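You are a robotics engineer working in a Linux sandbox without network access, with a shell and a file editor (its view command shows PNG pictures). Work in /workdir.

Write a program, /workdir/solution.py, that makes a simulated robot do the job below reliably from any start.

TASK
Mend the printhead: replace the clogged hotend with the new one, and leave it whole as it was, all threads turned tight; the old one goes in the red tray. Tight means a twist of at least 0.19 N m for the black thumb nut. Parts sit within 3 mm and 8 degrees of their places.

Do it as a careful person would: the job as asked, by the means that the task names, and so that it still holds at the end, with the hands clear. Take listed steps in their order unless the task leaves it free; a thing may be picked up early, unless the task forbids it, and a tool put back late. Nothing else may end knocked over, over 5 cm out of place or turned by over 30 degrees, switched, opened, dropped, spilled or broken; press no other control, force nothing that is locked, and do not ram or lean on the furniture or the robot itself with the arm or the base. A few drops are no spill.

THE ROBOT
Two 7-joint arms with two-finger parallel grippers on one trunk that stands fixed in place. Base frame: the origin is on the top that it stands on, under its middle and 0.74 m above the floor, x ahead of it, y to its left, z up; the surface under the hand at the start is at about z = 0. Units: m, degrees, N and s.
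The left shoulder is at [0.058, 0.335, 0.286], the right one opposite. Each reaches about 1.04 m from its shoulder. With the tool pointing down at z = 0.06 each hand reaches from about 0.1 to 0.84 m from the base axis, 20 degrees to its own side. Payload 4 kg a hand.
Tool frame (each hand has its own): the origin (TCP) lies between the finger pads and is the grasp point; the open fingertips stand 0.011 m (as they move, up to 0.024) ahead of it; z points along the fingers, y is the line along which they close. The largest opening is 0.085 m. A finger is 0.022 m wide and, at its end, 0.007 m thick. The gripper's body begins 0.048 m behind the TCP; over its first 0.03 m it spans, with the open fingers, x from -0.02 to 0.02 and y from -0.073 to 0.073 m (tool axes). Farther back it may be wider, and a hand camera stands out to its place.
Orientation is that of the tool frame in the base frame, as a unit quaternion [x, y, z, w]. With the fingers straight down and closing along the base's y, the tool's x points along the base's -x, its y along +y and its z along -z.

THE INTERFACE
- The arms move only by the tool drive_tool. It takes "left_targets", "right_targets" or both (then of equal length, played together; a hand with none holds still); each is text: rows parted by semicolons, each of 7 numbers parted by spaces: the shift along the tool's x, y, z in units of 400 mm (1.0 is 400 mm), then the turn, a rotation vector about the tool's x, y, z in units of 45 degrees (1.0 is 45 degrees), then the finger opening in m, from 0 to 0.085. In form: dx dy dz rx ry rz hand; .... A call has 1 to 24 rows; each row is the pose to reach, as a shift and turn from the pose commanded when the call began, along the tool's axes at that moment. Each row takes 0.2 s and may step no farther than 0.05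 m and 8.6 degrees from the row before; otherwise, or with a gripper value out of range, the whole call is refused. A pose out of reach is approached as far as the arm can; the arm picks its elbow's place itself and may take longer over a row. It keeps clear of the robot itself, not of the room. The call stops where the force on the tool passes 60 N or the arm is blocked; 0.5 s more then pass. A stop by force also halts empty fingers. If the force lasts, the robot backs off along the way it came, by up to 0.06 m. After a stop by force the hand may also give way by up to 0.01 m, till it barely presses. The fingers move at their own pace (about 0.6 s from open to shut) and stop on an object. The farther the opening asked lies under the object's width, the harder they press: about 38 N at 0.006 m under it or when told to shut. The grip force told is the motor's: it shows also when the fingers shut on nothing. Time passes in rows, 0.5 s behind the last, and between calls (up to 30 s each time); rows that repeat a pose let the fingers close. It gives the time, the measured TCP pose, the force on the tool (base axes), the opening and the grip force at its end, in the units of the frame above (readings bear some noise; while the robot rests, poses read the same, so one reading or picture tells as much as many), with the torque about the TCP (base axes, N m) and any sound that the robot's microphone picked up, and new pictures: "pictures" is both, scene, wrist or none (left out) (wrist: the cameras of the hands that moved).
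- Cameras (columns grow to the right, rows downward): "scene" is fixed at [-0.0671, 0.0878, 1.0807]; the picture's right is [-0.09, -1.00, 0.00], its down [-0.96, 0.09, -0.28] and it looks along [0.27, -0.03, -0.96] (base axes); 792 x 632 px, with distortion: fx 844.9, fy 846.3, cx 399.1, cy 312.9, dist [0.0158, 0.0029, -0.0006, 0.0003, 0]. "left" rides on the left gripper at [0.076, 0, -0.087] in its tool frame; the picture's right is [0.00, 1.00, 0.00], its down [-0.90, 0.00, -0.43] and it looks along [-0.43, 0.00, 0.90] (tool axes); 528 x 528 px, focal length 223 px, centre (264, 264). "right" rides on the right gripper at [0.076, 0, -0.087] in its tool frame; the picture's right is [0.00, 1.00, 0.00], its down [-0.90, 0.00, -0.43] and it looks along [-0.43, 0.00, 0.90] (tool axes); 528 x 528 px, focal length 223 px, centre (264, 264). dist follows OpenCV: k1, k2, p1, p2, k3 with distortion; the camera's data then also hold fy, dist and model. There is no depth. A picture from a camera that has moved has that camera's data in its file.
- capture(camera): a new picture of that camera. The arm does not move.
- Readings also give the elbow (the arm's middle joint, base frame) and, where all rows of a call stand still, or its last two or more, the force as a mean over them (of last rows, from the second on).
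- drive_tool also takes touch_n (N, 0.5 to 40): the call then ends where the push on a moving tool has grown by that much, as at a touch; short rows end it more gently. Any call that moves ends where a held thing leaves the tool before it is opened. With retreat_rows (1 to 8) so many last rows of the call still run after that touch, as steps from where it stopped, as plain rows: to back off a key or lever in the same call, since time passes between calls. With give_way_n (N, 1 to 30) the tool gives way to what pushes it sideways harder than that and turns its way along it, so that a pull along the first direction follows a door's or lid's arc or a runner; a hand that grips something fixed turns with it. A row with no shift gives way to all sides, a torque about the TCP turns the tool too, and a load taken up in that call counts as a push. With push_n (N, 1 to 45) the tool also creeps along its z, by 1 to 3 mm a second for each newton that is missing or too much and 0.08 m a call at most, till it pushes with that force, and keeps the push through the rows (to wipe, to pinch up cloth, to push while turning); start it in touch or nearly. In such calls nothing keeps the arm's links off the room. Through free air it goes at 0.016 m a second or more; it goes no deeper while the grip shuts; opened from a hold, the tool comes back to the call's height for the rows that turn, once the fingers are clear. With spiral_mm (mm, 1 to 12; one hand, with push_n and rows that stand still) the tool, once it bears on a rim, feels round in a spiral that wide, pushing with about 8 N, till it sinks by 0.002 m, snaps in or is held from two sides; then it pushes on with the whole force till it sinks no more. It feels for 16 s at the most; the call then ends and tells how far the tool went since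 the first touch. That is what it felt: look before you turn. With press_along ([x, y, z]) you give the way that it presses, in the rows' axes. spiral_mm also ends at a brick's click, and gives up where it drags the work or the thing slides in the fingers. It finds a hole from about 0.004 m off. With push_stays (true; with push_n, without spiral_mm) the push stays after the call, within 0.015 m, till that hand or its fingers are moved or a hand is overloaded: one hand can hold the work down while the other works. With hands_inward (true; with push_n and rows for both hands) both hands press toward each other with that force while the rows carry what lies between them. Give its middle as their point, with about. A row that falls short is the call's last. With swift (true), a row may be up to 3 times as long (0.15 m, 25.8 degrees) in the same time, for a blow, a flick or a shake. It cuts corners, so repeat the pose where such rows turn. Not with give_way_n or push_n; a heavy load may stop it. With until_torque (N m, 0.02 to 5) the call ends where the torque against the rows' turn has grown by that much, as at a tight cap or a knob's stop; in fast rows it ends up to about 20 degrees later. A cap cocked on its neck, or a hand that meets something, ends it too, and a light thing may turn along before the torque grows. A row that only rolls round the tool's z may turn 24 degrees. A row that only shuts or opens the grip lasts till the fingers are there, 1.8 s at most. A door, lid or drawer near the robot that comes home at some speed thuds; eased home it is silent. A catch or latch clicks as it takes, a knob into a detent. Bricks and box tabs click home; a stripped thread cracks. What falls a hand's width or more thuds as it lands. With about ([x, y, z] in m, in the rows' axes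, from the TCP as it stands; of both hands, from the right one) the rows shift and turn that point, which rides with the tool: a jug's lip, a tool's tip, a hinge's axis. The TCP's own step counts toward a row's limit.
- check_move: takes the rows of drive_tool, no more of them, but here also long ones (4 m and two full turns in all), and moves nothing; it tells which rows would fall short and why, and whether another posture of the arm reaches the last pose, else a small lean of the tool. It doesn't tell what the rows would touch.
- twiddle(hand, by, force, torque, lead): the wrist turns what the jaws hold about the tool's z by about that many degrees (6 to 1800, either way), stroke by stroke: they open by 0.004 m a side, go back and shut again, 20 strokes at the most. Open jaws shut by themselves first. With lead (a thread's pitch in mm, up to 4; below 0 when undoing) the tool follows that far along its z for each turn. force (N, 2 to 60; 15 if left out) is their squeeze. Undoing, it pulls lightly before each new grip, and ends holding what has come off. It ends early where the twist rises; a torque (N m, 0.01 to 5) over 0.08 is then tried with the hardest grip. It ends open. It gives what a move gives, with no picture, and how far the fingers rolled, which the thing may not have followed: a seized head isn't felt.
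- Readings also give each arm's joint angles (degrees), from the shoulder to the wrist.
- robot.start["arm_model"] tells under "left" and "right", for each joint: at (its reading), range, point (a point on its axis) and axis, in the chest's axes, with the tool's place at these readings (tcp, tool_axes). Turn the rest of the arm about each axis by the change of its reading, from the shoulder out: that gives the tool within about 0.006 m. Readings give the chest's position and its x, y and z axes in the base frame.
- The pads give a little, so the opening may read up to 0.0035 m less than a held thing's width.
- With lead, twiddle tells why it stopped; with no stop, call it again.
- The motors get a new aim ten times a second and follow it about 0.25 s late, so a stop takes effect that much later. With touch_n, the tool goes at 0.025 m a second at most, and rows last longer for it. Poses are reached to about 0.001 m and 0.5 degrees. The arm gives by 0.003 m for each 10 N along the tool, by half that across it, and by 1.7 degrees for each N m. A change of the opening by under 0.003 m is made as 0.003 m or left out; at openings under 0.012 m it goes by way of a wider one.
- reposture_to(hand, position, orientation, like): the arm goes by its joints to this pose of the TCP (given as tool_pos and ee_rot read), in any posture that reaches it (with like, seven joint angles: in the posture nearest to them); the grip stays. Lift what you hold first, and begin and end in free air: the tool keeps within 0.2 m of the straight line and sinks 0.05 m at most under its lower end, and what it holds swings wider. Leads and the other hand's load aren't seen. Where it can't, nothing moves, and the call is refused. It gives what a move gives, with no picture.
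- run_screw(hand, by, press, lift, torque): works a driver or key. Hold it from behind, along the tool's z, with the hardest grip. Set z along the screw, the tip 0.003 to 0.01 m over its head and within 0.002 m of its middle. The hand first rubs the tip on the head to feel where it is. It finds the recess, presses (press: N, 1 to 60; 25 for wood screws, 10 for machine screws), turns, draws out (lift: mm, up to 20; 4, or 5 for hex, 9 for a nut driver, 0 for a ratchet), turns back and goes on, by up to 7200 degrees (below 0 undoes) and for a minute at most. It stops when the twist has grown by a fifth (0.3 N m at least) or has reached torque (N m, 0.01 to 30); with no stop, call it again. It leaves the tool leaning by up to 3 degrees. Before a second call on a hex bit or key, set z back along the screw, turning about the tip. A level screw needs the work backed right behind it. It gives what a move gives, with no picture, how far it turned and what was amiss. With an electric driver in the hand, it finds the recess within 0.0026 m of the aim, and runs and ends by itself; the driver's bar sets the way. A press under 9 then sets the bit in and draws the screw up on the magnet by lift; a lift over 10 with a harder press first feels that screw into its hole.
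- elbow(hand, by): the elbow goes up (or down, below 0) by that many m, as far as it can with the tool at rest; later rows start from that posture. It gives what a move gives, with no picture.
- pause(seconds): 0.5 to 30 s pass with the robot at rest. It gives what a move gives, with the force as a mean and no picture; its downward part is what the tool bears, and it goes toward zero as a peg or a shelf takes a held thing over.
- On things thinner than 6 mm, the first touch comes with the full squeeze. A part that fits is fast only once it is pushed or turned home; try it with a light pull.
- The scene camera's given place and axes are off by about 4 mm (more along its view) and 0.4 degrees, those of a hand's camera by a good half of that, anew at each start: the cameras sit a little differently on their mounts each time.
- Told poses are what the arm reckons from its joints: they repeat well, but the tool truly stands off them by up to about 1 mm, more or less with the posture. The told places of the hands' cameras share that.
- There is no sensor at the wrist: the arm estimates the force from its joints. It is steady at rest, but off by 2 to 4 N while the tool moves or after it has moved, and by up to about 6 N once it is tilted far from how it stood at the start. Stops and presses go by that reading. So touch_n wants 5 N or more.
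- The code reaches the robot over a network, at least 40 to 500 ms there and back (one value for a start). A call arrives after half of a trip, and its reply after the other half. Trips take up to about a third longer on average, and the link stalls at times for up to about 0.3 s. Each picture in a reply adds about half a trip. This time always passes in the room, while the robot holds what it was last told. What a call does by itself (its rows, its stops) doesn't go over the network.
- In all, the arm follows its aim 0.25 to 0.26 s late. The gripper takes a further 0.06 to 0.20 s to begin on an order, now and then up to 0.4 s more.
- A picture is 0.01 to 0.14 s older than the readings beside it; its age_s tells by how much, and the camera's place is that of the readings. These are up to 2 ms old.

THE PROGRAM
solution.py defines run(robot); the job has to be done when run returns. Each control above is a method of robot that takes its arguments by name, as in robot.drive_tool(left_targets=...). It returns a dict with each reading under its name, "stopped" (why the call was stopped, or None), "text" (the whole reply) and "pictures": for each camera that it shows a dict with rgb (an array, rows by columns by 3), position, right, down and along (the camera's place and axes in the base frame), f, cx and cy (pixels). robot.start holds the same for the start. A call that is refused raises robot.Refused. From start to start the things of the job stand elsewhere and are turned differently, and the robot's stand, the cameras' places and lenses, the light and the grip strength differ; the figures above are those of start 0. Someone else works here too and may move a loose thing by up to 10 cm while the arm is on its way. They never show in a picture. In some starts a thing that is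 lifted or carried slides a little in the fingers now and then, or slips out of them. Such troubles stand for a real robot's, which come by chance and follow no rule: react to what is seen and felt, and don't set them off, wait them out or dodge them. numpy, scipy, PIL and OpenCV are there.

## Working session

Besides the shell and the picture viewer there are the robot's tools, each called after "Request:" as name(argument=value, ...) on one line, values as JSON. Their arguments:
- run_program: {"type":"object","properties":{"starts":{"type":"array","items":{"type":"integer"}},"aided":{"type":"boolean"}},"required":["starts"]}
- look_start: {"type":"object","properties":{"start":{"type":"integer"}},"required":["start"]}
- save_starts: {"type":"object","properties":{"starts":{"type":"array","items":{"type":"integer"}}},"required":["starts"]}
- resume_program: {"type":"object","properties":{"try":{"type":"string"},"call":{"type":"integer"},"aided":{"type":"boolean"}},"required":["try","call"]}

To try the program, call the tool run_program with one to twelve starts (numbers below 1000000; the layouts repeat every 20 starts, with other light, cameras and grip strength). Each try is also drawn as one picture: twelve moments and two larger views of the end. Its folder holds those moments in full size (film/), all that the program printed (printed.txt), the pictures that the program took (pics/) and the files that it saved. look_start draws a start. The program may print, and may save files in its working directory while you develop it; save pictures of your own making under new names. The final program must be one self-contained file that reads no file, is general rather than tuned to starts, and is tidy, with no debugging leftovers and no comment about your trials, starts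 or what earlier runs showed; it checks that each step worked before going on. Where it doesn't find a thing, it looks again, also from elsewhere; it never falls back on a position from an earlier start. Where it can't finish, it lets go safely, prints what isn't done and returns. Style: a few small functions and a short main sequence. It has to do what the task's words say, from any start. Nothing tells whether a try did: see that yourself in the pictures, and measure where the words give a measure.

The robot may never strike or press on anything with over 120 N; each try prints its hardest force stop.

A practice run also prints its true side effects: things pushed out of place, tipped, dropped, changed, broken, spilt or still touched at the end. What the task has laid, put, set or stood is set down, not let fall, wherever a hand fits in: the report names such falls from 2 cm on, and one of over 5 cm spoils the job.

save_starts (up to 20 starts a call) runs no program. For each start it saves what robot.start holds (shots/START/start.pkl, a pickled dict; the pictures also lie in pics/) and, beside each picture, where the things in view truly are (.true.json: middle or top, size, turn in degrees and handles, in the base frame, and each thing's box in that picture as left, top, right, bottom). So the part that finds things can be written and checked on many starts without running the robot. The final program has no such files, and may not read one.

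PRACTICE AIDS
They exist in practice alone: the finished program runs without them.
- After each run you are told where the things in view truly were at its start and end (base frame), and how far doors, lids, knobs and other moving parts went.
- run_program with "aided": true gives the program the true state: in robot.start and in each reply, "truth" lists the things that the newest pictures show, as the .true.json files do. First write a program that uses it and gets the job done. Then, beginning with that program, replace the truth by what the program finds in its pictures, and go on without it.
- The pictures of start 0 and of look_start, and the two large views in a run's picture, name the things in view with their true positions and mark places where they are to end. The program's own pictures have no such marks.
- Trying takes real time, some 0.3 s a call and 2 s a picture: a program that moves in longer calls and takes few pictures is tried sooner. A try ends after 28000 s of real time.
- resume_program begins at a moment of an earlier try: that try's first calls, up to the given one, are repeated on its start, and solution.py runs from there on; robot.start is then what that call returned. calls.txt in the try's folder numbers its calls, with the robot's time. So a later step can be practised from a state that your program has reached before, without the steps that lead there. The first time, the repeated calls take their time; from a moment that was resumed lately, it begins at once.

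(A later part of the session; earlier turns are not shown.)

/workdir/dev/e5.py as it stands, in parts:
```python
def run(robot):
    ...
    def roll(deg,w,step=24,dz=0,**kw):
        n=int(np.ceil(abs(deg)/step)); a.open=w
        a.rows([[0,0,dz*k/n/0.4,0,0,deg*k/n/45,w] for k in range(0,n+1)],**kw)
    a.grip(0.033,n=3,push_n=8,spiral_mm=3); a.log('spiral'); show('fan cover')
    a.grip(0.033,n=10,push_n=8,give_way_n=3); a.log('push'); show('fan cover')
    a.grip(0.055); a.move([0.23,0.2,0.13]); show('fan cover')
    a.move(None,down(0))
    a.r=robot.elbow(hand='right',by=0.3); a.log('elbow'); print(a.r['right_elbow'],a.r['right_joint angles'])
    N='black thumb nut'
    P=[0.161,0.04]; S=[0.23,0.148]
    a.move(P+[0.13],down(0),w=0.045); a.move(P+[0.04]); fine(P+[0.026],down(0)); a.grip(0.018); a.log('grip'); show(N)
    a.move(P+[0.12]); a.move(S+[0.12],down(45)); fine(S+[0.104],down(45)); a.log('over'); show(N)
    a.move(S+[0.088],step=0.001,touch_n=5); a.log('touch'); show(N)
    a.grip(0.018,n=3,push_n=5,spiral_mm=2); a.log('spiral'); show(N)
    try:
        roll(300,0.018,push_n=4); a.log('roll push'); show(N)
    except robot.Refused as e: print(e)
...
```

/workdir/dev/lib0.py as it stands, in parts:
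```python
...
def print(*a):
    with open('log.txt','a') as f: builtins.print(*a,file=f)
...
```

```bash
cd /workdir; d=$(ls -d runs/* | tail -1); cat $d/log.txt | sed 's/(\[0.171, -0.03, 0.007\], -90.0, 0)//; s/black thumb nut//' | cut -c1-300; ls $d/pics/*.png | xargs -n1 basename | tr '\n' ' '
```

```text
spiral t 742.2 p [0.2276, 0.1978, 0.0702] e [ 0.5 -0.3 89.5] F [-0.8, 2.1, 9.8] T [-0.31, 0.12, -0.12] w 0.0344 1.1 j7 150.0 ['the right tool went since the first touch: [-0.002, -0.0029, -0.0009]']
    fan cover [([0.366, -0.08, 0.017], -90.0, 63)]
push t 745.2 p [0.2283, 0.1978, 0.0703] e [ 0.4 -0.4 89.4] F [-0.5, 2.7, 8.3] T [-0.33, 0.1, 0.0] w 0.0344 1.2 j7 150.0 []
    fan cover [([0.366, -0.08, 0.017], -90.0, 63)]
    fan cover [([0.366, -0.08, 0.017], -90.0, 63)]
elbow t 755.6 p [0.2296, 0.2004, 0.1259] e [-0.2 -0.1  0.2] F [-0.5, 3.0, 1.8] T [-0.68, -0.14, -0.08] w 0.0548 0.1 j7 96.0 ['right hand out of reach, approached as far as the arm can: row 1']
[0.2069, -0.0739, 0.5859] [61.2, 44.9, -20.4, 76.9, 16.5, 61.3, 96.0]
grip t 762.3 p [0.1615, 0.0395, 0.0263] e [-0.3 -0.  -0.5] F [-2.3, 3.9, 1.9] T [-0.74, -0.34, -0.2] w 0.0252 36.9 j7 83.1 []
     [, ([0.161, 0.039, 0.007], 93.0, 2)]
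over t 767.8 p [0.2303, 0.1488, 0.1044] e [ 0.3  0.1 44.8] F [-2.4, 1.3, 0.8] T [-0.15, -0.48, -0.16] w 0.0252 36.6 j7 132.4 []
     [, ([0.23, 0.148, 0.085], 138.0, 2)]
touch t 772.0 p [0.2306, 0.1486, 0.0935] e [ 0.4  0.1 44.9] F [-2.6, 1.9, 1.0] T [-0.04, -0.2, 0.01] w 0.0248 36.2 j7 132.9 ['stopped in row 15 (right hand): the force on the tool changed by as much as was asked; the commanded pose now ']
     [, ([0.23, 0.148, 0.075], 138.0, 0)]
spiral t 789.6 p [0.2302, 0.149, 0.0927] e [-0.2  0.3 46.1] F [-1.1, 1.4, 1.6] T [-0.37, -0.1, -0.17] w 0.0248 36.1 j7 132.8 ['the right tool went since the first touch: [-0.0005, 0.0003, -0.0006]']
     [, ([0.23, 0.148, 0.075], 140.0, 0)]
roll push t 798.7 p [0.2294, 0.1494, 0.0914] e [  0.    0.2 104.7] F [-2.7, 0.2, 5.4] T [-0.38, 0.1, -0.12] w 0.024 34.7 j7 -117.4 []
     [, ([0.23, 0.148, 0.074], -149.0, 0)]
back t 805.2 p [0.2306, 0.1489, 0.0896] e [ 0.   0.  44.8] F [-0.4, 0.7, 2.9] T [-0.22, -0.05, 0.04] w 0.034 0.0 j7 111.9 []
roll dz t 810.7 p [0.2295, 0.149, 0.0886] e [  0.    0.  104.5] F [-1.1, -3.6, 1.6] T [-0.07, 0.1, -0.04] w 0.024 11.1 j7 -105.9 []
     [, ([0.23, 0.148, 0.073], -89.0, 0)]
back t 816.1 p [0.231, 0.1495, 0.0885] e [ 0.1  0.2 45.2] F [-1.1, 1.1, -0.4] T [-0.25, -0.05, -0.1] w 0.0344 0.0 j7 111.8 []
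roll dz t 821.4 p [0.2296, 0.1495, 0.0881] e [  0.2  -0.  104.6] F [-3.3, 0.6, 2.2] T [-0.49, -0.02, -0.19] w 0.024 11.5 j7 -109.7 []
     [, ([0.23, 0.148, 0.073], -29.0, 0)]
back t 827.3 p [0.2309, 0.1496, 0.0879] e [-0.  -0.1 45. ] F [-0.4, 0.2, 1.0] T [-0.09, 0.0, -0.04] w 0.0344 0.1 j7 112.8 []
roll dz t 832.5 p [0.2297, 0.1493, 0.0872] e [  0.3   0.  104.5] F [-4.6, -2.1, 1.4] T [-0.35, -0.33, -0.01] w 0.024 11.1 j7 -105.4 []
     [, ([0.23, 0.148, 0.072], 31.0, 0)]
back t 838.7 p [0.2307, 0.1495, 0.0871] e [-0.  -0.1 44.9] F [-0.8, -0.4, 1.7] T [-0.03, -0.05, -0.14] w 0.0344 0.2 j7 113.4 []
roll dz t 843.9 p [0.2293, 0.1497, 0.0865] e [  0.    0.  104.4] F [-2.7, -2.4, 0.5] T [-0.12, -0.07, -0.23] w 0.024 10.8 j7 -107.1 []
     [, ([0.23, 0.148, 0.071], 90.0, 0)]
back t 849.7 p [0.2303, 0.1494, 0.0863] e [ 0.   0.1 45. ] F [-2.3, 2.1, 1.6] T [-0.44, -0.22, -0.07] w 0.0344 0.0 j7 114.3 []
roll dz t 854.9 p [0.2293, 0.1495, 0.0852] e [  0.2  -0.  104.5] F [-4.2, 0.2, 1.2] T [-0.32, -0.2, 0.05] w 0.024 10.8 j7 -105.2 []
     [, ([0.23, 0.148, 0.07], 150.0, 0)]
[-0.0139, 0.005, 0.5301] [104.0, 53.9, 61.3, 92.6, -51.2, 65.6, -105.2]
tw0.2 t 889.1 p [0.2299, 0.1485, 0.0848] e [ 6.000e-01 -1.000e-01  1.202e+02] F [-0.6, 0.0, 1.5] T [-0.08, -0.01, -0.28] w 0.036 0.1 j7 -121.3 ['fingers rolled: 342.0', 'strokes: 4', 'stopped: the twist at the wrist rose to the torque asked for']
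['stopped: the twist at the wrist rose to the torque asked for']
     [, ([0.23, 0.148, 0.069], 135.0, 0)]
tw0.3 t 901.2 p [0.2298, 0.1487, 0.0846] e [  0.3   0.  110.2] F [-1.0, 0.2, 3.1] T [-0.07, -0.11, -0.09] w 0.036 0.0 j7 -129.3 ['fingers rolled: 1.0', 'strokes: 2', 'stopped: the twist at the wrist rose to the torque asked for']
['stopped: the twist at the wrist rose to the torque asked for']
     [, ([0.23, 0.148, 0.069], 128.0, 0)]
tw0.4 t 913.4 p [0.2298, 0.1488, 0.0845] e [  0.    0.  104.7] F [-2.0, 1.5, 1.6] T [-0.28, -0.33, -0.02] w 0.0364 0.0 j7 -133.9 ['fingers rolled: 1.0', 'strokes: 2', 'stopped: the twist at the wrist rose to the torque asked for']
['stopped: the twist at the wrist rose to the torque asked for']
     [, ([0.23, 0.148, 0.069], 127.0, 0)]
tw0.6 t 975.8 p [0.2303, 0.1489, 0.0836] e [ 0.  0. 55.] F [1.6, 0.7, 1.6] T [-0.21, 0.23, 0.01] w 0.0372 0.0 j7 -170.4 ['fingers rolled: 591.0', 'strokes: 6']
[]
     [, ([0.23, 0.148, 0.069], 127.0, 0)]
tw0.9 t 1042.2 p [0.23, 0.149, 0.0822] e [-0.1 -0.7 55.7] F [0.1, -0.1, 1.7] T [0.06, -0.05, -0.21] w 0.036 0.1 j7 -169.2 ['fingers rolled: 720.0', 'strokes: 5']
[]
     [, ([0.23, 0.148, 0.069], 127.0, 0)]
tw1.5 t 1112.3 p [0.2299, 0.1481, 0.0809] e [  -0.3    0.3 -142.6] F [-0.1, 0.2, 0.9] T [-0.14, 0.11, -0.07] w 0.0364 0.0 j7 -38.2 ['fingers rolled: 363.0', 'strokes: 8', 'stopped: it turns too hard, or the strokes slip, at about 0.61 N m']
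['stopped: it turns too hard, or the strokes slip, at about 0.61 N m']
     [, ([0.23, 0.148, 0.069], 130.0, 0)]
226_right.png 229_right.png 231_right.png 234_right.png 242_right.png 247_right.png 249_right.png 252_right.png 254_right.png 257_right.png 260_right.png 264_right.png 267_right.png 270_right.png 274_right.png 276_right.png 278_right.png 281_right.png 284_right.png 287_right.png 
```

View /workdir/runs/006_start0/film.png

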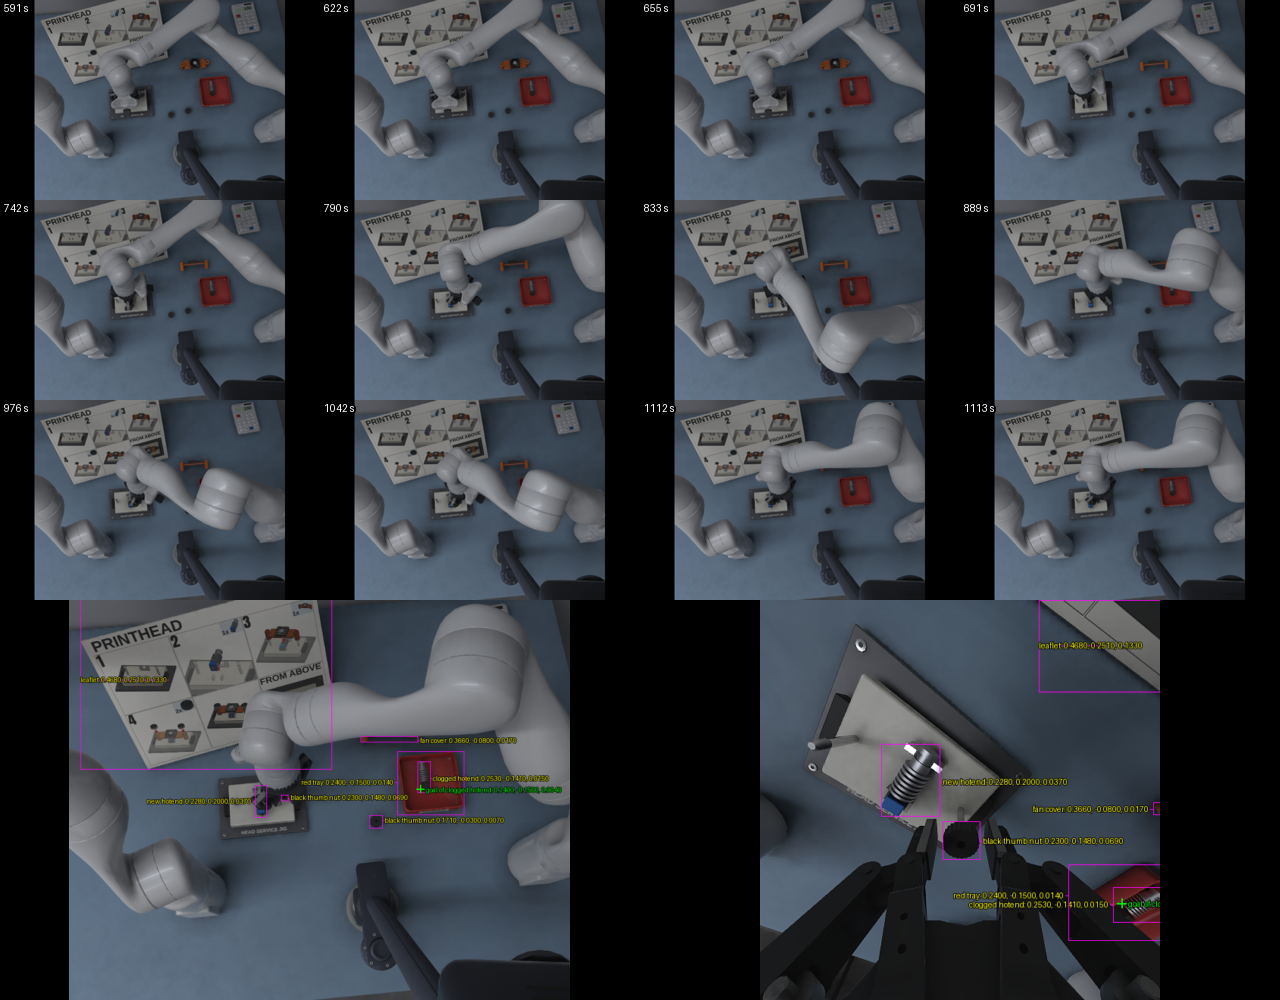

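```bash
cd /workdir; cat > dev/util.py <<'E'
import json,cv2,numpy as np
def load(path):
    d=json.load(open(path[:-4]+'.json'))
    d={k:(np.array(v) if isinstance(v,list) else v) for k,v in d.items()}
    d['rgb']=cv2.imread(path)[:,:,::-1].copy()
    return d
def proj(p,X):
    A=np.array([p['right'],p['down'],p['along']]); c=(X-p['position'])@A.T
    return np.stack([p['f']*c[...,0]/c[...,2]+p['cx'],p.get('fy',p['f'])*c[...,1]/c[...,2]+p['cy']],-1)
def rect(p,c,yaw,z,hx,hy,res=0.00025):
    x,y=np.meshgrid(np.arange(-hx,hx,res),np.arange(hy,-hy,-res)); a=np.radians(yaw)
    X=np.stack([c[0]+x*np.cos(a)-y*np.sin(a),c[1]+x*np.sin(a)+y*np.cos(a),x*0+z],-1)
    uv=proj(p,X).astype('f4'); im=cv2.remap(p['rgb'],uv[...,0],uv[...,1],cv2.INTER_CUBIC)
    im=(255*(im/255.)**0.7).astype('uint8')[:,:,::-1].copy()
    for k in range(-20,21):
        u=int((k*0.01+hx)/res); v=int((hy-k*0.01)/res)
        cv2.putText(im,str(k*10),(u-10,10),0,0.35,(0,255,255)); cv2.putText(im,str(k*10),(0,v+4),0,0.35,(0,255,255))
        for j in range(-20,21): cv2.circle(im,(u,int((hy-j*0.01)/res)),1,(0,255,255),-1)
    return im
E
python3 - <<'E'
import sys; sys.path.insert(0,'dev')
from util import *
import pickle
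for s in range(20):
    st=pickle.load(open(f'shots/{s}/start.pkl','rb'))
    p=st['pictures']['right']; print(s,p['f'],p['cx'],p['cy'],p.get('dist'),p['rgb'].shape,np.round(p['position']-st['right_tool_pos'],4),p['along'],end=' | ' if s%2==0 else '\n')
a=load('runs/004_start0/pics/104_right.png'); b=load('runs/003_start0/pics/066_right.png'); c=load('runs/004_start0/pics/102_right.png'); d=load('runs/004_start0/pics/114_right.png')
cv2.imwrite('v/a.png',np.vstack([np.hstack([rect(c,(0.23,0.2),-90,0.006,0.11,0.08),rect(a,(0.23,0.2),-90,0.026,0.11,0.08)]),np.hstack([rect(b,(0.23,0.2),-90,0.056,0.11,0.08),rect(d,(0.254,0.028),58,0.011,0.055,0.04,0.000125)])]))
E
```

```text
0 222.7 264.0 264.0 None (528, 528, 3) [-0.0765 -0.0006  0.0876] [ 4.325e-01 -2.000e-04 -9.017e-01] | 1 222.7 264.0 264.0 None (528, 528, 3) [-0.0771  0.0003  0.0873] [ 4.286e-01 -9.000e-04 -9.035e-01]
2 222.7 264.0 264.0 None (528, 528, 3) [-0.0763 -0.0011  0.0876] [ 0.4299  0.0028 -0.9029] | 3 222.7 264.0 264.0 None (528, 528, 3) [-0.0768 -0.0004  0.0874] [ 4.313e-01  1.000e-04 -9.022e-01]
4 222.7 264.0 264.0 None (528, 528, 3) [-0.0747  0.0006  0.0875] [ 0.4314  0.     -0.9022] | 5 222.7 264.0 264.0 None (528, 528, 3) [-0.0758 -0.0012  0.0878] [ 0.4294 -0.002  -0.9031]
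6 222.7 264.0 264.0 None (528, 528, 3) [-0.0757  0.0014  0.0873] [ 4.330e-01  8.000e-04 -9.014e-01] | 7 222.7 264.0 264.0 None (528, 528, 3) [-0.0749  0.0005  0.0874] [ 0.431   0.0012 -0.9024]
8 222.7 264.0 264.0 None (528, 528, 3) [-0.0745 -0.0007  0.0877] [ 4.302e-01 -4.000e-04 -9.028e-01] | 9 222.7 264.0 264.0 None (528, 528, 3) [-0.0764  0.0012  0.0876] [ 4.290e-01 -3.000e-04 -9.033e-01]
10 222.7 264.0 264.0 None (528, 528, 3) [-0.0751  0.0012  0.0874] [ 4.290e-01  1.000e-04 -9.034e-01] | 11 222.7 264.0 264.0 None (528, 528, 3) [-0.0757  0.0017  0.0874] [ 4.307e-01 -5.000e-04 -9.025e-01]
12 222.7 264.0 264.0 None (528, 528, 3) [-0.0769 -0.0002  0.0872] [ 0.4316  0.0019 -0.9021] | 13 222.7 264.0 264.0 None (528, 528, 3) [-0.0761  0.0014  0.0876] [ 4.305e-01 -6.000e-04 -9.025e-01]
14 222.7 264.0 264.0 None (528, 528, 3) [-0.0767  0.0002  0.0873] [ 4.309e-01  1.000e-04 -9.025e-01] | 15 222.7 264.0 264.0 None (528, 528, 3) [-0.0758  0.001   0.0873] [ 0.4316 -0.0013 -0.9021]
16 222.7 264.0 264.0 None (528, 528, 3) [-0.0747 -0.0007  0.0877] [ 4.283e-01 -6.000e-04 -9.036e-01] | 17 222.7 264.0 264.0 None (528, 528, 3) [-0.0767 -0.0006  0.0877] [ 4.296e-01 -5.000e-04 -9.030e-01]
18 222.7 264.0 264.0 None (528, 528, 3) [-0.0749 -0.0011  0.0877] [ 4.306e-01  3.000e-04 -9.025e-01] | 19 222.7 264.0 264.0 None (528, 528, 3) [-0.0761 -0.0008  0.0877] [ 4.279e-01 -5.000e-04 -9.038e-01]
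```

View /workdir/v/a.png

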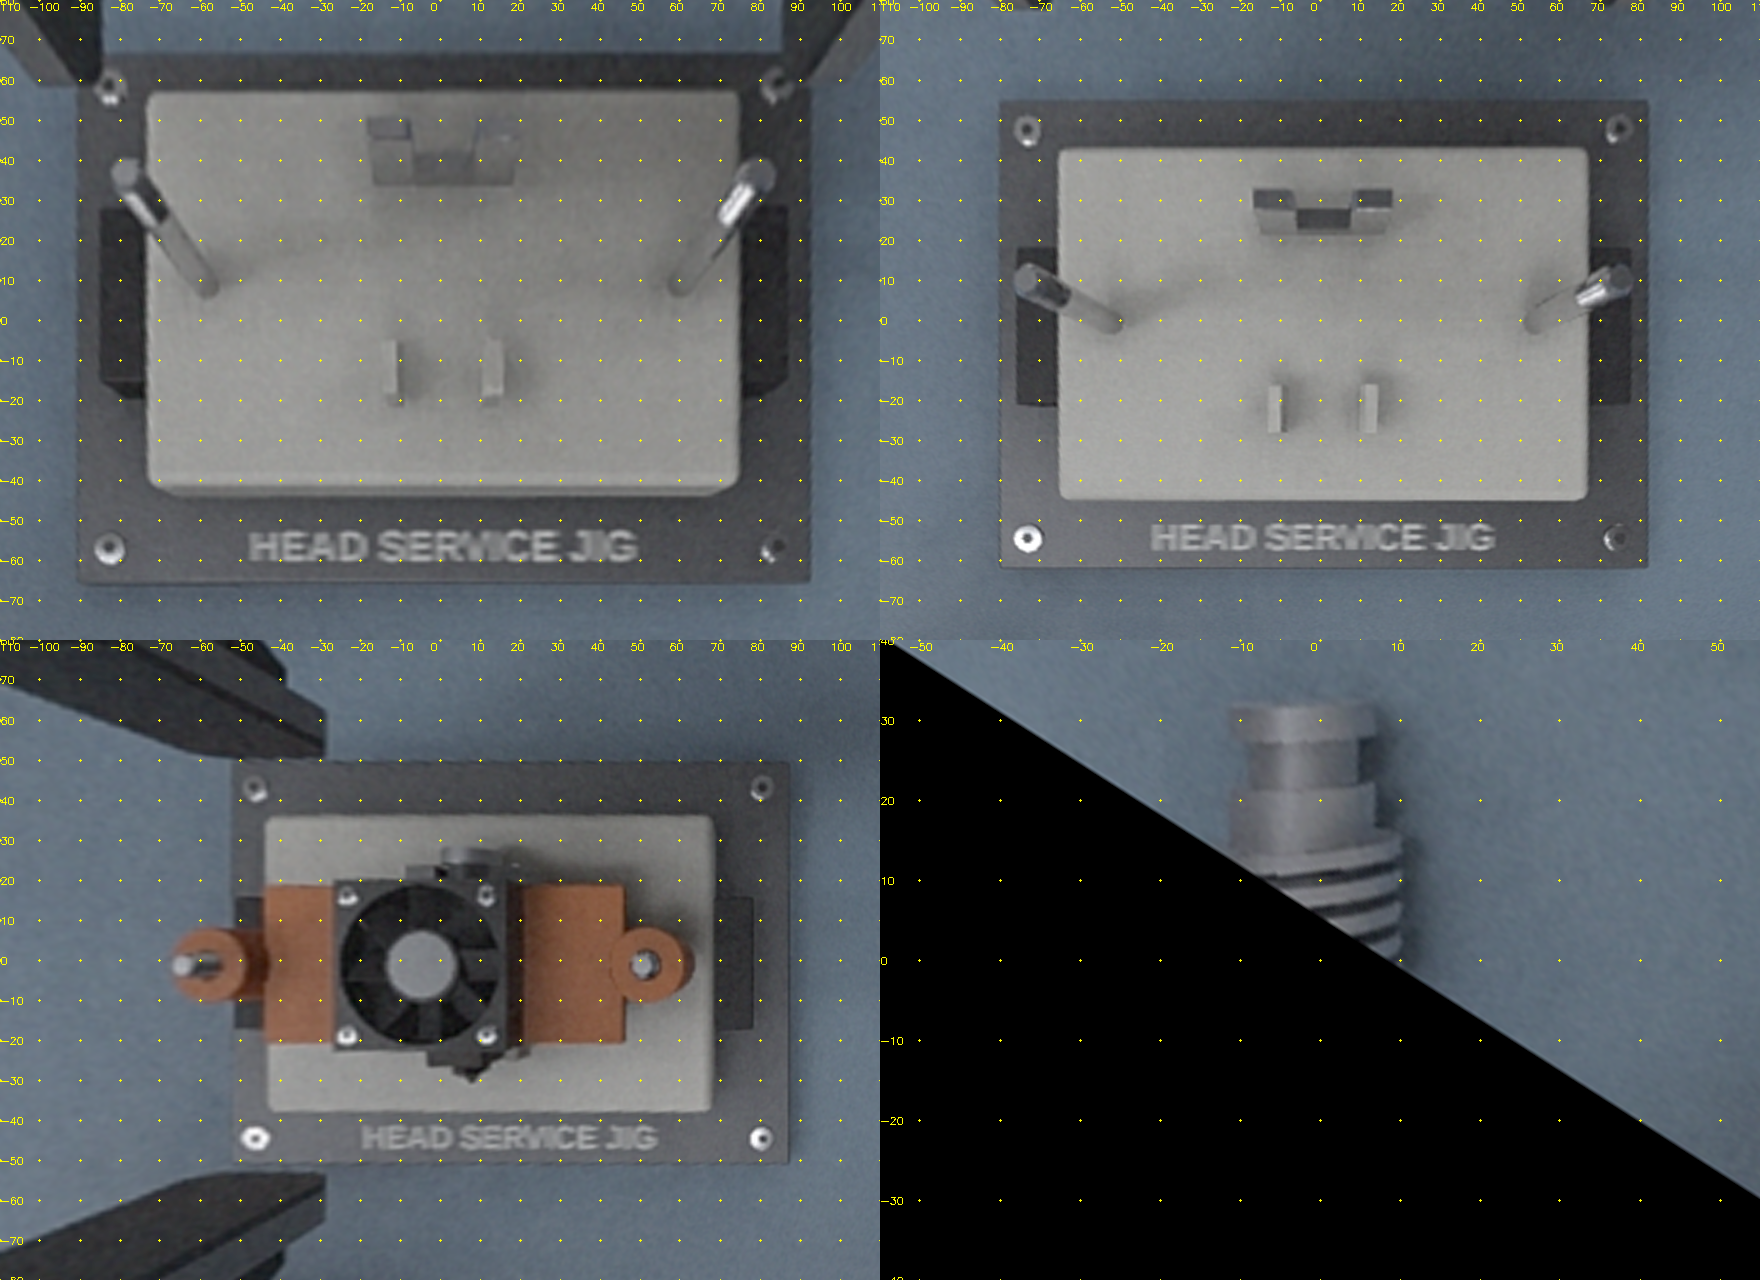

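```bash
cd /workdir; cat > dev/lib1.py <<'E'
import numpy as np, cv2, pickle, builtins
from scipy.spatial.transform import Rotation
def print(*a):
    with open('log.txt','a') as f: builtins.print(*a,file=f)
inv=np.linalg.inv
def frame(at=(0,0,0), turn=(0,0,0)):
    pose=np.eye(4); pose[:3,:3]=Rotation.from_rotvec(turn,degrees=True).as_matrix(); pose[:3,3]=at
    return pose
def rotvec(pose): return Rotation.from_matrix(pose[:3,:3]).as_rotvec(degrees=True)
DOWN=frame(turn=(0,180,0))
def tool(at,yaw,lean=(0,0,0)): return frame(at,lean)@frame(turn=(0,0,yaw))@DOWN
def split(pose):
    up=pose[:3,2]; axis=np.cross([0,0,1],up); n=np.linalg.norm(axis)
    lean=axis/max(n,1e-12)*np.degrees(np.arctan2(n,up[2]))
    return rotvec(frame(turn=-lean)@pose)[2],lean
def wrap(a): return (a+180)%360-180
def bearing(v): return np.degrees(np.arctan2(v[1],v[0]))
class Arm:
    def __init__(s,robot,hand):
        s.robot,s.hand,s.reply=robot,hand,robot.start
        m=robot.start['arm_model'][hand]
        s.shoulder=np.array(robot.start['chest position'])+[*m['point'][0][:2],0]
        s.sense=-np.sign(np.dot(m['axis'][6],m['tool_axes'][2]))
        s.aim=s.pose; s.opening=0.085
    def read(s,k): return s.reply[s.hand+'_'+k]
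    @property
    def pose(s): return frame(s.read('tool_pos'),Rotation.from_quat(s.read('ee_rot')).as_rotvec(degrees=True))
    def log(s,tag=''):
        r=s.reply; y,l=split(s.pose@DOWN)
        extra=[l[:200] for l in r['text'].split('\n') if not l.startswith(('left_','right_','chest','t:')) and 'joints allow' not in l]
        print(tag,s.hand[0],'t',r['t'],'p',s.read('tool_pos'),'err',np.round((s.pose-s.aim)[:3,3]*1e3,1),'yaw %.1f'%y,np.round(l[:2],1),'F',s.read('ft_force'),'w',s.read('grip_width'),s.read('grasp_force'),'j',np.round(s.read('joint angles')).astype(int),extra)
    def rows(s,poses):
        out=[];last=np.zeros(3)
        for p in poses:
            rel=inv(s.aim)@p; v=rotvec(rel)
            if np.linalg.norm(v-last)>180: v=v*(1-360/np.linalg.norm(v))
            last=v; out.append(' '.join('%.6f'%x for x in [*rel[:3,3]/0.4,*v/45,s.opening]))
        return {s.hand+'_targets':'; '.join(out)}
    def drive(s,poses,**kw):
        for k in range(0,len(poses),24):
            s.reply=s.robot.drive_tool(**s.rows(poses[k:k+24]),**kw)
            s.aim=poses[k:k+24][-1].copy()
            if s.reply['stopped'] or 'out of reach' in s.reply['text'] or 'push_n' in kw:
                s.log('   stop'); s.aim=s.pose; return False
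        return True
    def path(s,goal,step=0.04):
        (y0,l0),(y1,l1)=split(s.aim@DOWN),split(goal@DOWN); a,b=s.aim[:3,3],goal[:3,3]
        az0,az1=bearing(a-s.shoulder),bearing(b-s.shoulder)
        roll=s.sense*s.read('joint angles')[6]; roll+=wrap(y0-az0-180-roll)
        turn=wrap(y1-az1-180)-roll+wrap(az1-az0)
        if abs(wrap(y1-y0))<10 and abs(wrap(az1-az0))<10: turn=wrap(y1-y0)
        n=int(max(np.linalg.norm(b-a)/step,(abs(turn)+np.linalg.norm(l1-l0))/8.3))+1
        return [tool(a+(b-a)*t,y0+turn*t,l0+(l1-l0)*t) for t in np.arange(1,n+1)/n]
    def go(s,goal,step=0.04,**kw): return s.drive(s.path(goal,step),**kw)
    def grip(s,w): s.opening=w; s.drive([s.aim])
    def snap(s,tag=''):
        r=s.robot.capture(camera=s.hand)
        SHOTS.append(dict(tag=tag,pic=r['pictures'][s.hand],tool=s.pose,width=s.read('grip_width'),truth=r.get('truth')))
        pickle.dump(SHOTS,open('shots.pkl','wb')); return r
SHOTS=[]
def truth(r,name): return [x for x in r['truth'] if x['name']==name]
def tr(r,name): return [(x['centre'],x['yaw'],x['tilt']) for x in truth(r,name)]
E
cat > dev/e6.py <<'E'
def run(robot):
    arms=[Arm(robot,h) for h in ('left','right')]
    S=robot.start
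    J=truth(S,'fan cover')[0]; H=truth(S,'new hotend')[0]; T=truth(S,'head scrap')[0]['top']
    def cost(a):
        d=[np.hypot(*(np.array(p)-a.shoulder)[:2]) for p in (J['centre'],H['centre'],T)]
        return sum(w*max(0,abs(x-0.48)-0.15)**2 for w,x in zip((5,1,0.5),d))
    a,b=sorted(arms,key=cost)
    j=np.array(J['centre']); h=np.array(H['centre'])
    for x in arms:
        p=x.aim.copy(); p[2,3]=max(p[2,3],0.33); x.go(p)
    az=bearing(b.aim[:3,3]-b.shoulder); yaw=0; side=np.sign(b.shoulder[1])
    def park(az): return np.array([b.shoulder[0]+0.18*np.cos(np.radians(az)),b.shoulder[1]+0.18*np.sin(np.radians(az)),0.40])
    b.go(tool(park(az),0)); b.log('retract')
    ps=[]
    while min(np.hypot(*(park(az)-q)[:2]) for q in (j,h))<0.33 and az*side<100:
        az+=8*side; yaw+=8*side; ps.append(tool(park(az),yaw))
    if ps: b.drive(ps); b.log('swing')
    y=J['yaw']+90
    v=(j-a.shoulder)[:2]; q=a.shoulder[:2]+v*min(1,0.52/np.linalg.norm(v))
    a.go(tool([*q,0.31],y)); a.log('survey'); a.snap('survey')
    az=bearing(v)
    for rel in ((300,180,60) if a.sense*a.read('joint angles')[6]>0 else (60,180,300)):
        a.go(tool([*j[:2],0.13],az+rel)); a.log('cal'); r=a.snap('cal')
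    print(tr(r,'new hotend'),tr(r,'red tray'))
    def leaned(at,yaw):
        v=np.array(at)-a.shoulder; ax=np.cross([0,0,1],v); ax/=np.linalg.norm(ax)
        for t in sorted(range(-40,41,2),key=abs):
            p=tool(at,yaw,ax*t); d=np.linalg.norm(p[:3,3]-0.31*p[:3,2]-a.shoulder)
            if 0.265<d<0.715: return p
    for k in range(2):
        r=a.reply if truth(a.reply,'new hotend') else S
        H=truth(r,'new hotend')[0]; h=np.array(H['centre']); hy=H['yaw']+90
        if abs(wrap(hy-bearing(h-a.shoulder)))<25: hy+=180
        a.go(leaned([*h[:2],0.13 if k==0 else 0.07],hy)); a.log('hover'); r=a.snap('hot'); print(tr(r,'new hotend'))
    H=truth(r,'new hotend')[0]; h=np.array(H['centre'])
    a.opening=0.04
    g=leaned(h+[0,0,0.015],hy); g[:3,3]=h; g=g@frame([0,0,-0.015 if g[2,2]<-0.999 else -0.019])
    c=robot.check_move(**a.rows([g])); print('CHECK',{k:v for k,v in c.items() if k not in('truth','pictures')})
    a.go(g,0.006,touch_n=8); a.log('at'); a.grip(0.014); a.log('grip')
    up=g.copy(); up[2,3]=0.13; a.go(up)
    def inhand():
        t=truth(a.reply,'new hotend')
        if t: print('   t',a.reply['t'],'inhand',np.round((inv(a.pose)@[*t[0]['centre'],1])[:3]*1e3,1),t[0]['tilt'],a.read('grip_width'),a.read('grasp_force'))
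    inhand()
    for k in range(3):
        a.go(tool([*j[:2],0.125],y)); inhand()
        if k==0: a.snap('held')
        a.go(up); inhand()
    a.go(frame([0,0,0.015])@g); a.go(frame([0,0,-0.004])@g,0.002,touch_n=6); a.grip(0.04); a.go(frame([0,0,0.06])@g); a.snap('hot')
    a.go(up); a.go(leaned([*T[:2],0.13],bearing(np.array(T)-a.shoulder)-60)); a.log('tray'); a.snap('tray')
E
cat dev/lib1.py dev/e6.py > solution.py
```

```text
(no output)
```

Request:
run_program(starts=[1,6,15,17,19,4,9,13], aided=true)

```text
start 1: the program ran to its end; ended at 60 s after 35 calls; force stops 0; side effects: none; picture: runs/007_start1/film.png
truly, at the start (base frame, m): new hotend middle [0.339, -0.045, 0.011], turned 34.0 degrees; fan cover middle [0.233, -0.05, 0.046], turned -45.0 degrees; black thumb nut middle [0.197, -0.013, 0.069], turned -45.0 degrees; black thumb nut middle [0.27, -0.086, 0.069], turned -45.0 degrees; clogged hotend middle [0.233, -0.05, 0.037], turned -45.0 degrees; head scrap top [0.404, -0.139, 0.004], turned -137.0 degrees; leaflet middle [0.478, 0.088, 0.133], turned -34.0 degrees; red tray middle [0.404, -0.139, 0.014], turned -137.0 degrees
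truly, at the end (base frame, m): new hotend middle [0.339, -0.046, 0.011], turned 34.0 degrees; fan cover middle [0.233, -0.05, 0.046], turned -45.0 degrees; black thumb nut middle [0.197, -0.013, 0.069], turned -45.0 degrees; black thumb nut middle [0.27, -0.086, 0.069], turned -45.0 degrees; clogged hotend middle [0.233, -0.05, 0.037], turned -45.0 degrees; head scrap top [0.404, -0.139, 0.004], turned -137.0 degrees; red tray middle [0.404, -0.139, 0.014], turned -137.0 degrees; leaflet middle [0.478, 0.088, 0.133], turned -34.0 degrees

start 6: the program ran to its end; ended at 69 s after 35 calls; force stops 0; side effects: none; picture: runs/007_start6/film.png
truly, at the start (base frame, m): new hotend middle [0.228, 0.422, 0.011], turned 108.0 degrees; fan cover middle [0.28, 0.25, 0.046], turned -90.0 degrees; black thumb nut middle [0.28, 0.302, 0.069], turned -90.0 degrees; black thumb nut middle [0.28, 0.198, 0.069], turned -90.0 degrees; clogged hotend middle [0.279, 0.25, 0.037], turned -90.0 degrees; head scrap top [0.29, -0.1, 0.004], turned -90.0 degrees; leaflet middle [0.52, 0.186, 0.133], turned -92.0 degrees; red tray middle [0.29, -0.1, 0.014], turned -90.0 degrees; magnifying glass middle [0.63, 0.77, 0.009], turned -75.0 degrees
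truly, at the end (base frame, m): new hotend middle [0.229, 0.422, 0.011], turned 109.0 degrees; fan cover middle [0.28, 0.25, 0.046], turned -90.0 degrees; black thumb nut middle [0.28, 0.302, 0.069], turned -90.0 degrees; black thumb nut middle [0.28, 0.198, 0.069], turned -90.0 degrees; clogged hotend middle [0.279, 0.25, 0.037], turned -90.0 degrees; head scrap top [0.29, -0.1, 0.004], turned -90.0 degrees; red tray middle [0.29, -0.1, 0.014], turned -90.0 degrees; leaflet middle [0.52, 0.186, 0.133], turned -92.0 degrees; calculator middle [0.62, -0.29, 0.01], turned -86.0 degrees

start 15: the program ran to its end; ended at 114 s after 43 calls; force stops 0; side effects: none; picture: runs/007_start15/film.png
truly, at the start (base frame, m): new hotend middle [0.178, -0.035, 0.011], turned -133.0 degrees; fan cover middle [0.304, 0.12, 0.046], turned -135.0 degrees; black thumb nut middle [0.341, 0.157, 0.069], turned -135.0 degrees; black thumb nut middle [0.267, 0.083, 0.069], turned -135.0 degrees; clogged hotend middle [0.303, 0.121, 0.037], turned -135.0 degrees; head scrap top [0.064, -0.134, 0.004], turned -135.0 degrees; leaflet middle [0.494, -0.005, 0.133], turned -129.0 degrees
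truly, at the end (base frame, m): new hotend middle [0.176, -0.035, 0.011], turned -133.0 degrees; fan cover middle [0.304, 0.12, 0.046], turned -135.0 degrees; black thumb nut middle [0.267, 0.083, 0.069], turned -135.0 degrees; clogged hotend middle [0.303, 0.121, 0.037], turned -135.0 degrees; head scrap top [0.064, -0.134, 0.004], turned -135.0 degrees; red tray middle [0.064, -0.134, 0.014], turned -135.0 degrees; calculator middle [0.163, -0.502, 0.01], turned -131.0 degrees; leaflet middle [0.494, -0.005, 0.133], turned -129.0 degrees

start 17: the program ran to its end; ended at 72 s after 35 calls; force stops 0; side effects: none; picture: runs/007_start17/film.png
truly, at the start (base frame, m): new hotend middle [0.181, -0.263, 0.011], turned 136.0 degrees; fan cover middle [0.233, -0.12, 0.046], turned -45.0 degrees; black thumb nut middle [0.197, -0.083, 0.069], turned -45.0 degrees; black thumb nut middle [0.27, -0.157, 0.069], turned -45.0 degrees; clogged hotend middle [0.233, -0.121, 0.037], turned -45.0 degrees; head scrap top [0.34, -0.31, 0.004], turned -84.0 degrees; leaflet middle [0.397, 0.07, 0.133], turned -54.0 degrees; red tray middle [0.34, -0.31, 0.014], turned -84.0 degrees
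truly, at the end (base frame, m): new hotend middle [0.181, -0.263, 0.011], turned 136.0 degrees; fan cover middle [0.233, -0.12, 0.046], turned -45.0 degrees; black thumb nut middle [0.197, -0.083, 0.069], turned -45.0 degrees; black thumb nut middle [0.27, -0.157, 0.069], turned -45.0 degrees; clogged hotend middle [0.233, -0.121, 0.037], turned -45.0 degrees; head scrap top [0.34, -0.31, 0.004], turned -84.0 degrees; red tray middle [0.34, -0.31, 0.014], turned -84.0 degrees; leaflet middle [0.397, 0.07, 0.133], turned -54.0 degrees

start 19: the program ran to its end; ended at 55 s after 35 calls; force stops 0; side effects: none; picture: runs/007_start19/film.png
truly, at the start (base frame, m): new hotend middle [0.111, 0.0, 0.011], turned 154.0 degrees; fan cover middle [0.23, 0.2, 0.046], turned -90.0 degrees; black thumb nut middle [0.23, 0.252, 0.069], turned -90.0 degrees; black thumb nut middle [0.23, 0.148, 0.069], turned -90.0 degrees; clogged hotend middle [0.229, 0.2, 0.037], turned -90.0 degrees; head scrap top [0.238, -0.099, 0.004], turned 10.0 degrees; leaflet middle [0.536, 0.258, 0.133], turned -84.0 degrees; red tray middle [0.238, -0.099, 0.014], turned 10.0 degrees
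truly, at the end (base frame, m): new hotend middle [0.051, 0.019, 0.011], turned -140.0 degrees; fan cover middle [0.23, 0.2, 0.046], turned -90.0 degrees; black thumb nut middle [0.23, 0.252, 0.069], turned -90.0 degrees; black thumb nut middle [0.23, 0.148, 0.069], turned -90.0 degrees; clogged hotend middle [0.229, 0.2, 0.037], turned -90.0 degrees; head scrap top [0.238, -0.099, 0.004], turned 10.0 degrees; red tray middle [0.238, -0.099, 0.014], turned 10.0 degrees; calculator middle [0.57, -0.34, 0.01], turned -86.0 degrees

start 4: the program ran to its end; ended at 52 s after 35 calls; force stops 0; side effects: none; picture: runs/007_start4/film.png
truly, at the start (base frame, m): new hotend middle [0.154, 0.136, 0.011], turned -154.0 degrees; fan cover middle [0.375, 0.191, 0.046], turned -135.0 degrees; black thumb nut middle [0.411, 0.228, 0.069], turned -135.0 degrees; black thumb nut middle [0.338, 0.154, 0.069], turned -135.0 degrees; clogged hotend middle [0.374, 0.192, 0.037], turned -135.0 degrees; head scrap top [0.134, -0.064, 0.004], turned -135.0 degrees; leaflet middle [0.488, 0.015, 0.133], turned -152.0 degrees; red tray middle [0.134, -0.064, 0.014], turned -135.0 degrees
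truly, at the end (base frame, m): new hotend middle [0.153, 0.136, 0.011], turned -154.0 degrees; fan cover middle [0.375, 0.191, 0.046], turned -135.0 degrees; black thumb nut middle [0.411, 0.228, 0.069], turned -135.0 degrees; black thumb nut middle [0.338, 0.154, 0.069], turned -135.0 degrees; clogged hotend middle [0.374, 0.192, 0.037], turned -135.0 degrees; head scrap top [0.134, -0.064, 0.004], turned -135.0 degrees; red tray middle [0.134, -0.064, 0.014], turned -135.0 degrees; leaflet middle [0.488, 0.015, 0.133], turned -152.0 degrees

start 9: the program ran to its end; ended at 70 s after 40 calls; force stops 0; side effects: none; picture: runs/007_start9/film.png
truly, at the start (base frame, m): new hotend middle [0.36, 0.035, 0.011], turned -8.0 degrees; fan cover middle [0.304, 0.12, 0.046], turned -135.0 degrees; black thumb nut middle [0.341, 0.157, 0.069], turned -135.0 degrees; black thumb nut middle [0.267, 0.083, 0.069], turned -135.0 degrees; clogged hotend middle [0.303, 0.121, 0.037], turned -135.0 degrees; head scrap top [0.209, -0.05, 0.004], turned 43.0 degrees; leaflet middle [0.59, 0.038, 0.133], turned -141.0 degrees; red tray middle [0.209, -0.05, 0.014], turned 43.0 degrees
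truly, at the end (base frame, m): new hotend middle [0.363, 0.001, 0.011], turned -70.0 degrees; fan cover middle [0.304, 0.12, 0.046], turned -135.0 degrees; black thumb nut middle [0.341, 0.157, 0.069], turned -135.0 degrees; black thumb nut middle [0.267, 0.083, 0.069], turned -135.0 degrees; clogged hotend middle [0.303, 0.121, 0.037], turned -135.0 degrees; head scrap top [0.209, -0.05, 0.004], turned 43.0 degrees; red tray middle [0.209, -0.05, 0.014], turned 43.0 degrees; leaflet middle [0.59, 0.038, 0.133], turned -141.0 degrees

start 13: the program ran to its end; ended at 68 s after 35 calls; force stops 0; side effects: none; picture: runs/007_start13/film.png
truly, at the start (base frame, m): new hotend middle [0.424, 0.084, 0.011], turned -51.0 degrees; fan cover middle [0.269, 0.085, 0.046], turned -135.0 degrees; black thumb nut middle [0.305, 0.122, 0.069], turned -135.0 degrees; black thumb nut middle [0.232, 0.048, 0.069], turned -135.0 degrees; clogged hotend middle [0.268, 0.086, 0.037], turned -135.0 degrees; head scrap top [0.2, -0.069, 0.004], turned 51.0 degrees; leaflet middle [0.521, -0.037, 0.133], turned -138.0 degrees; red tray middle [0.2, -0.069, 0.014], turned 51.0 degrees
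truly, at the end (base frame, m): new hotend middle [0.423, 0.086, 0.011], turned -51.0 degrees; fan cover middle [0.269, 0.085, 0.046], turned -135.0 degrees; black thumb nut middle [0.305, 0.122, 0.069], turned -135.0 degrees; black thumb nut middle [0.232, 0.048, 0.069], turned -135.0 degrees; clogged hotend middle [0.268, 0.086, 0.037], turned -135.0 degrees; head scrap top [0.2, -0.069, 0.004], turned 51.0 degrees; leaflet middle [0.521, -0.037, 0.133], turned -138.0 degrees; red tray middle [0.2, -0.069, 0.014], turned 51.0 degrees
```

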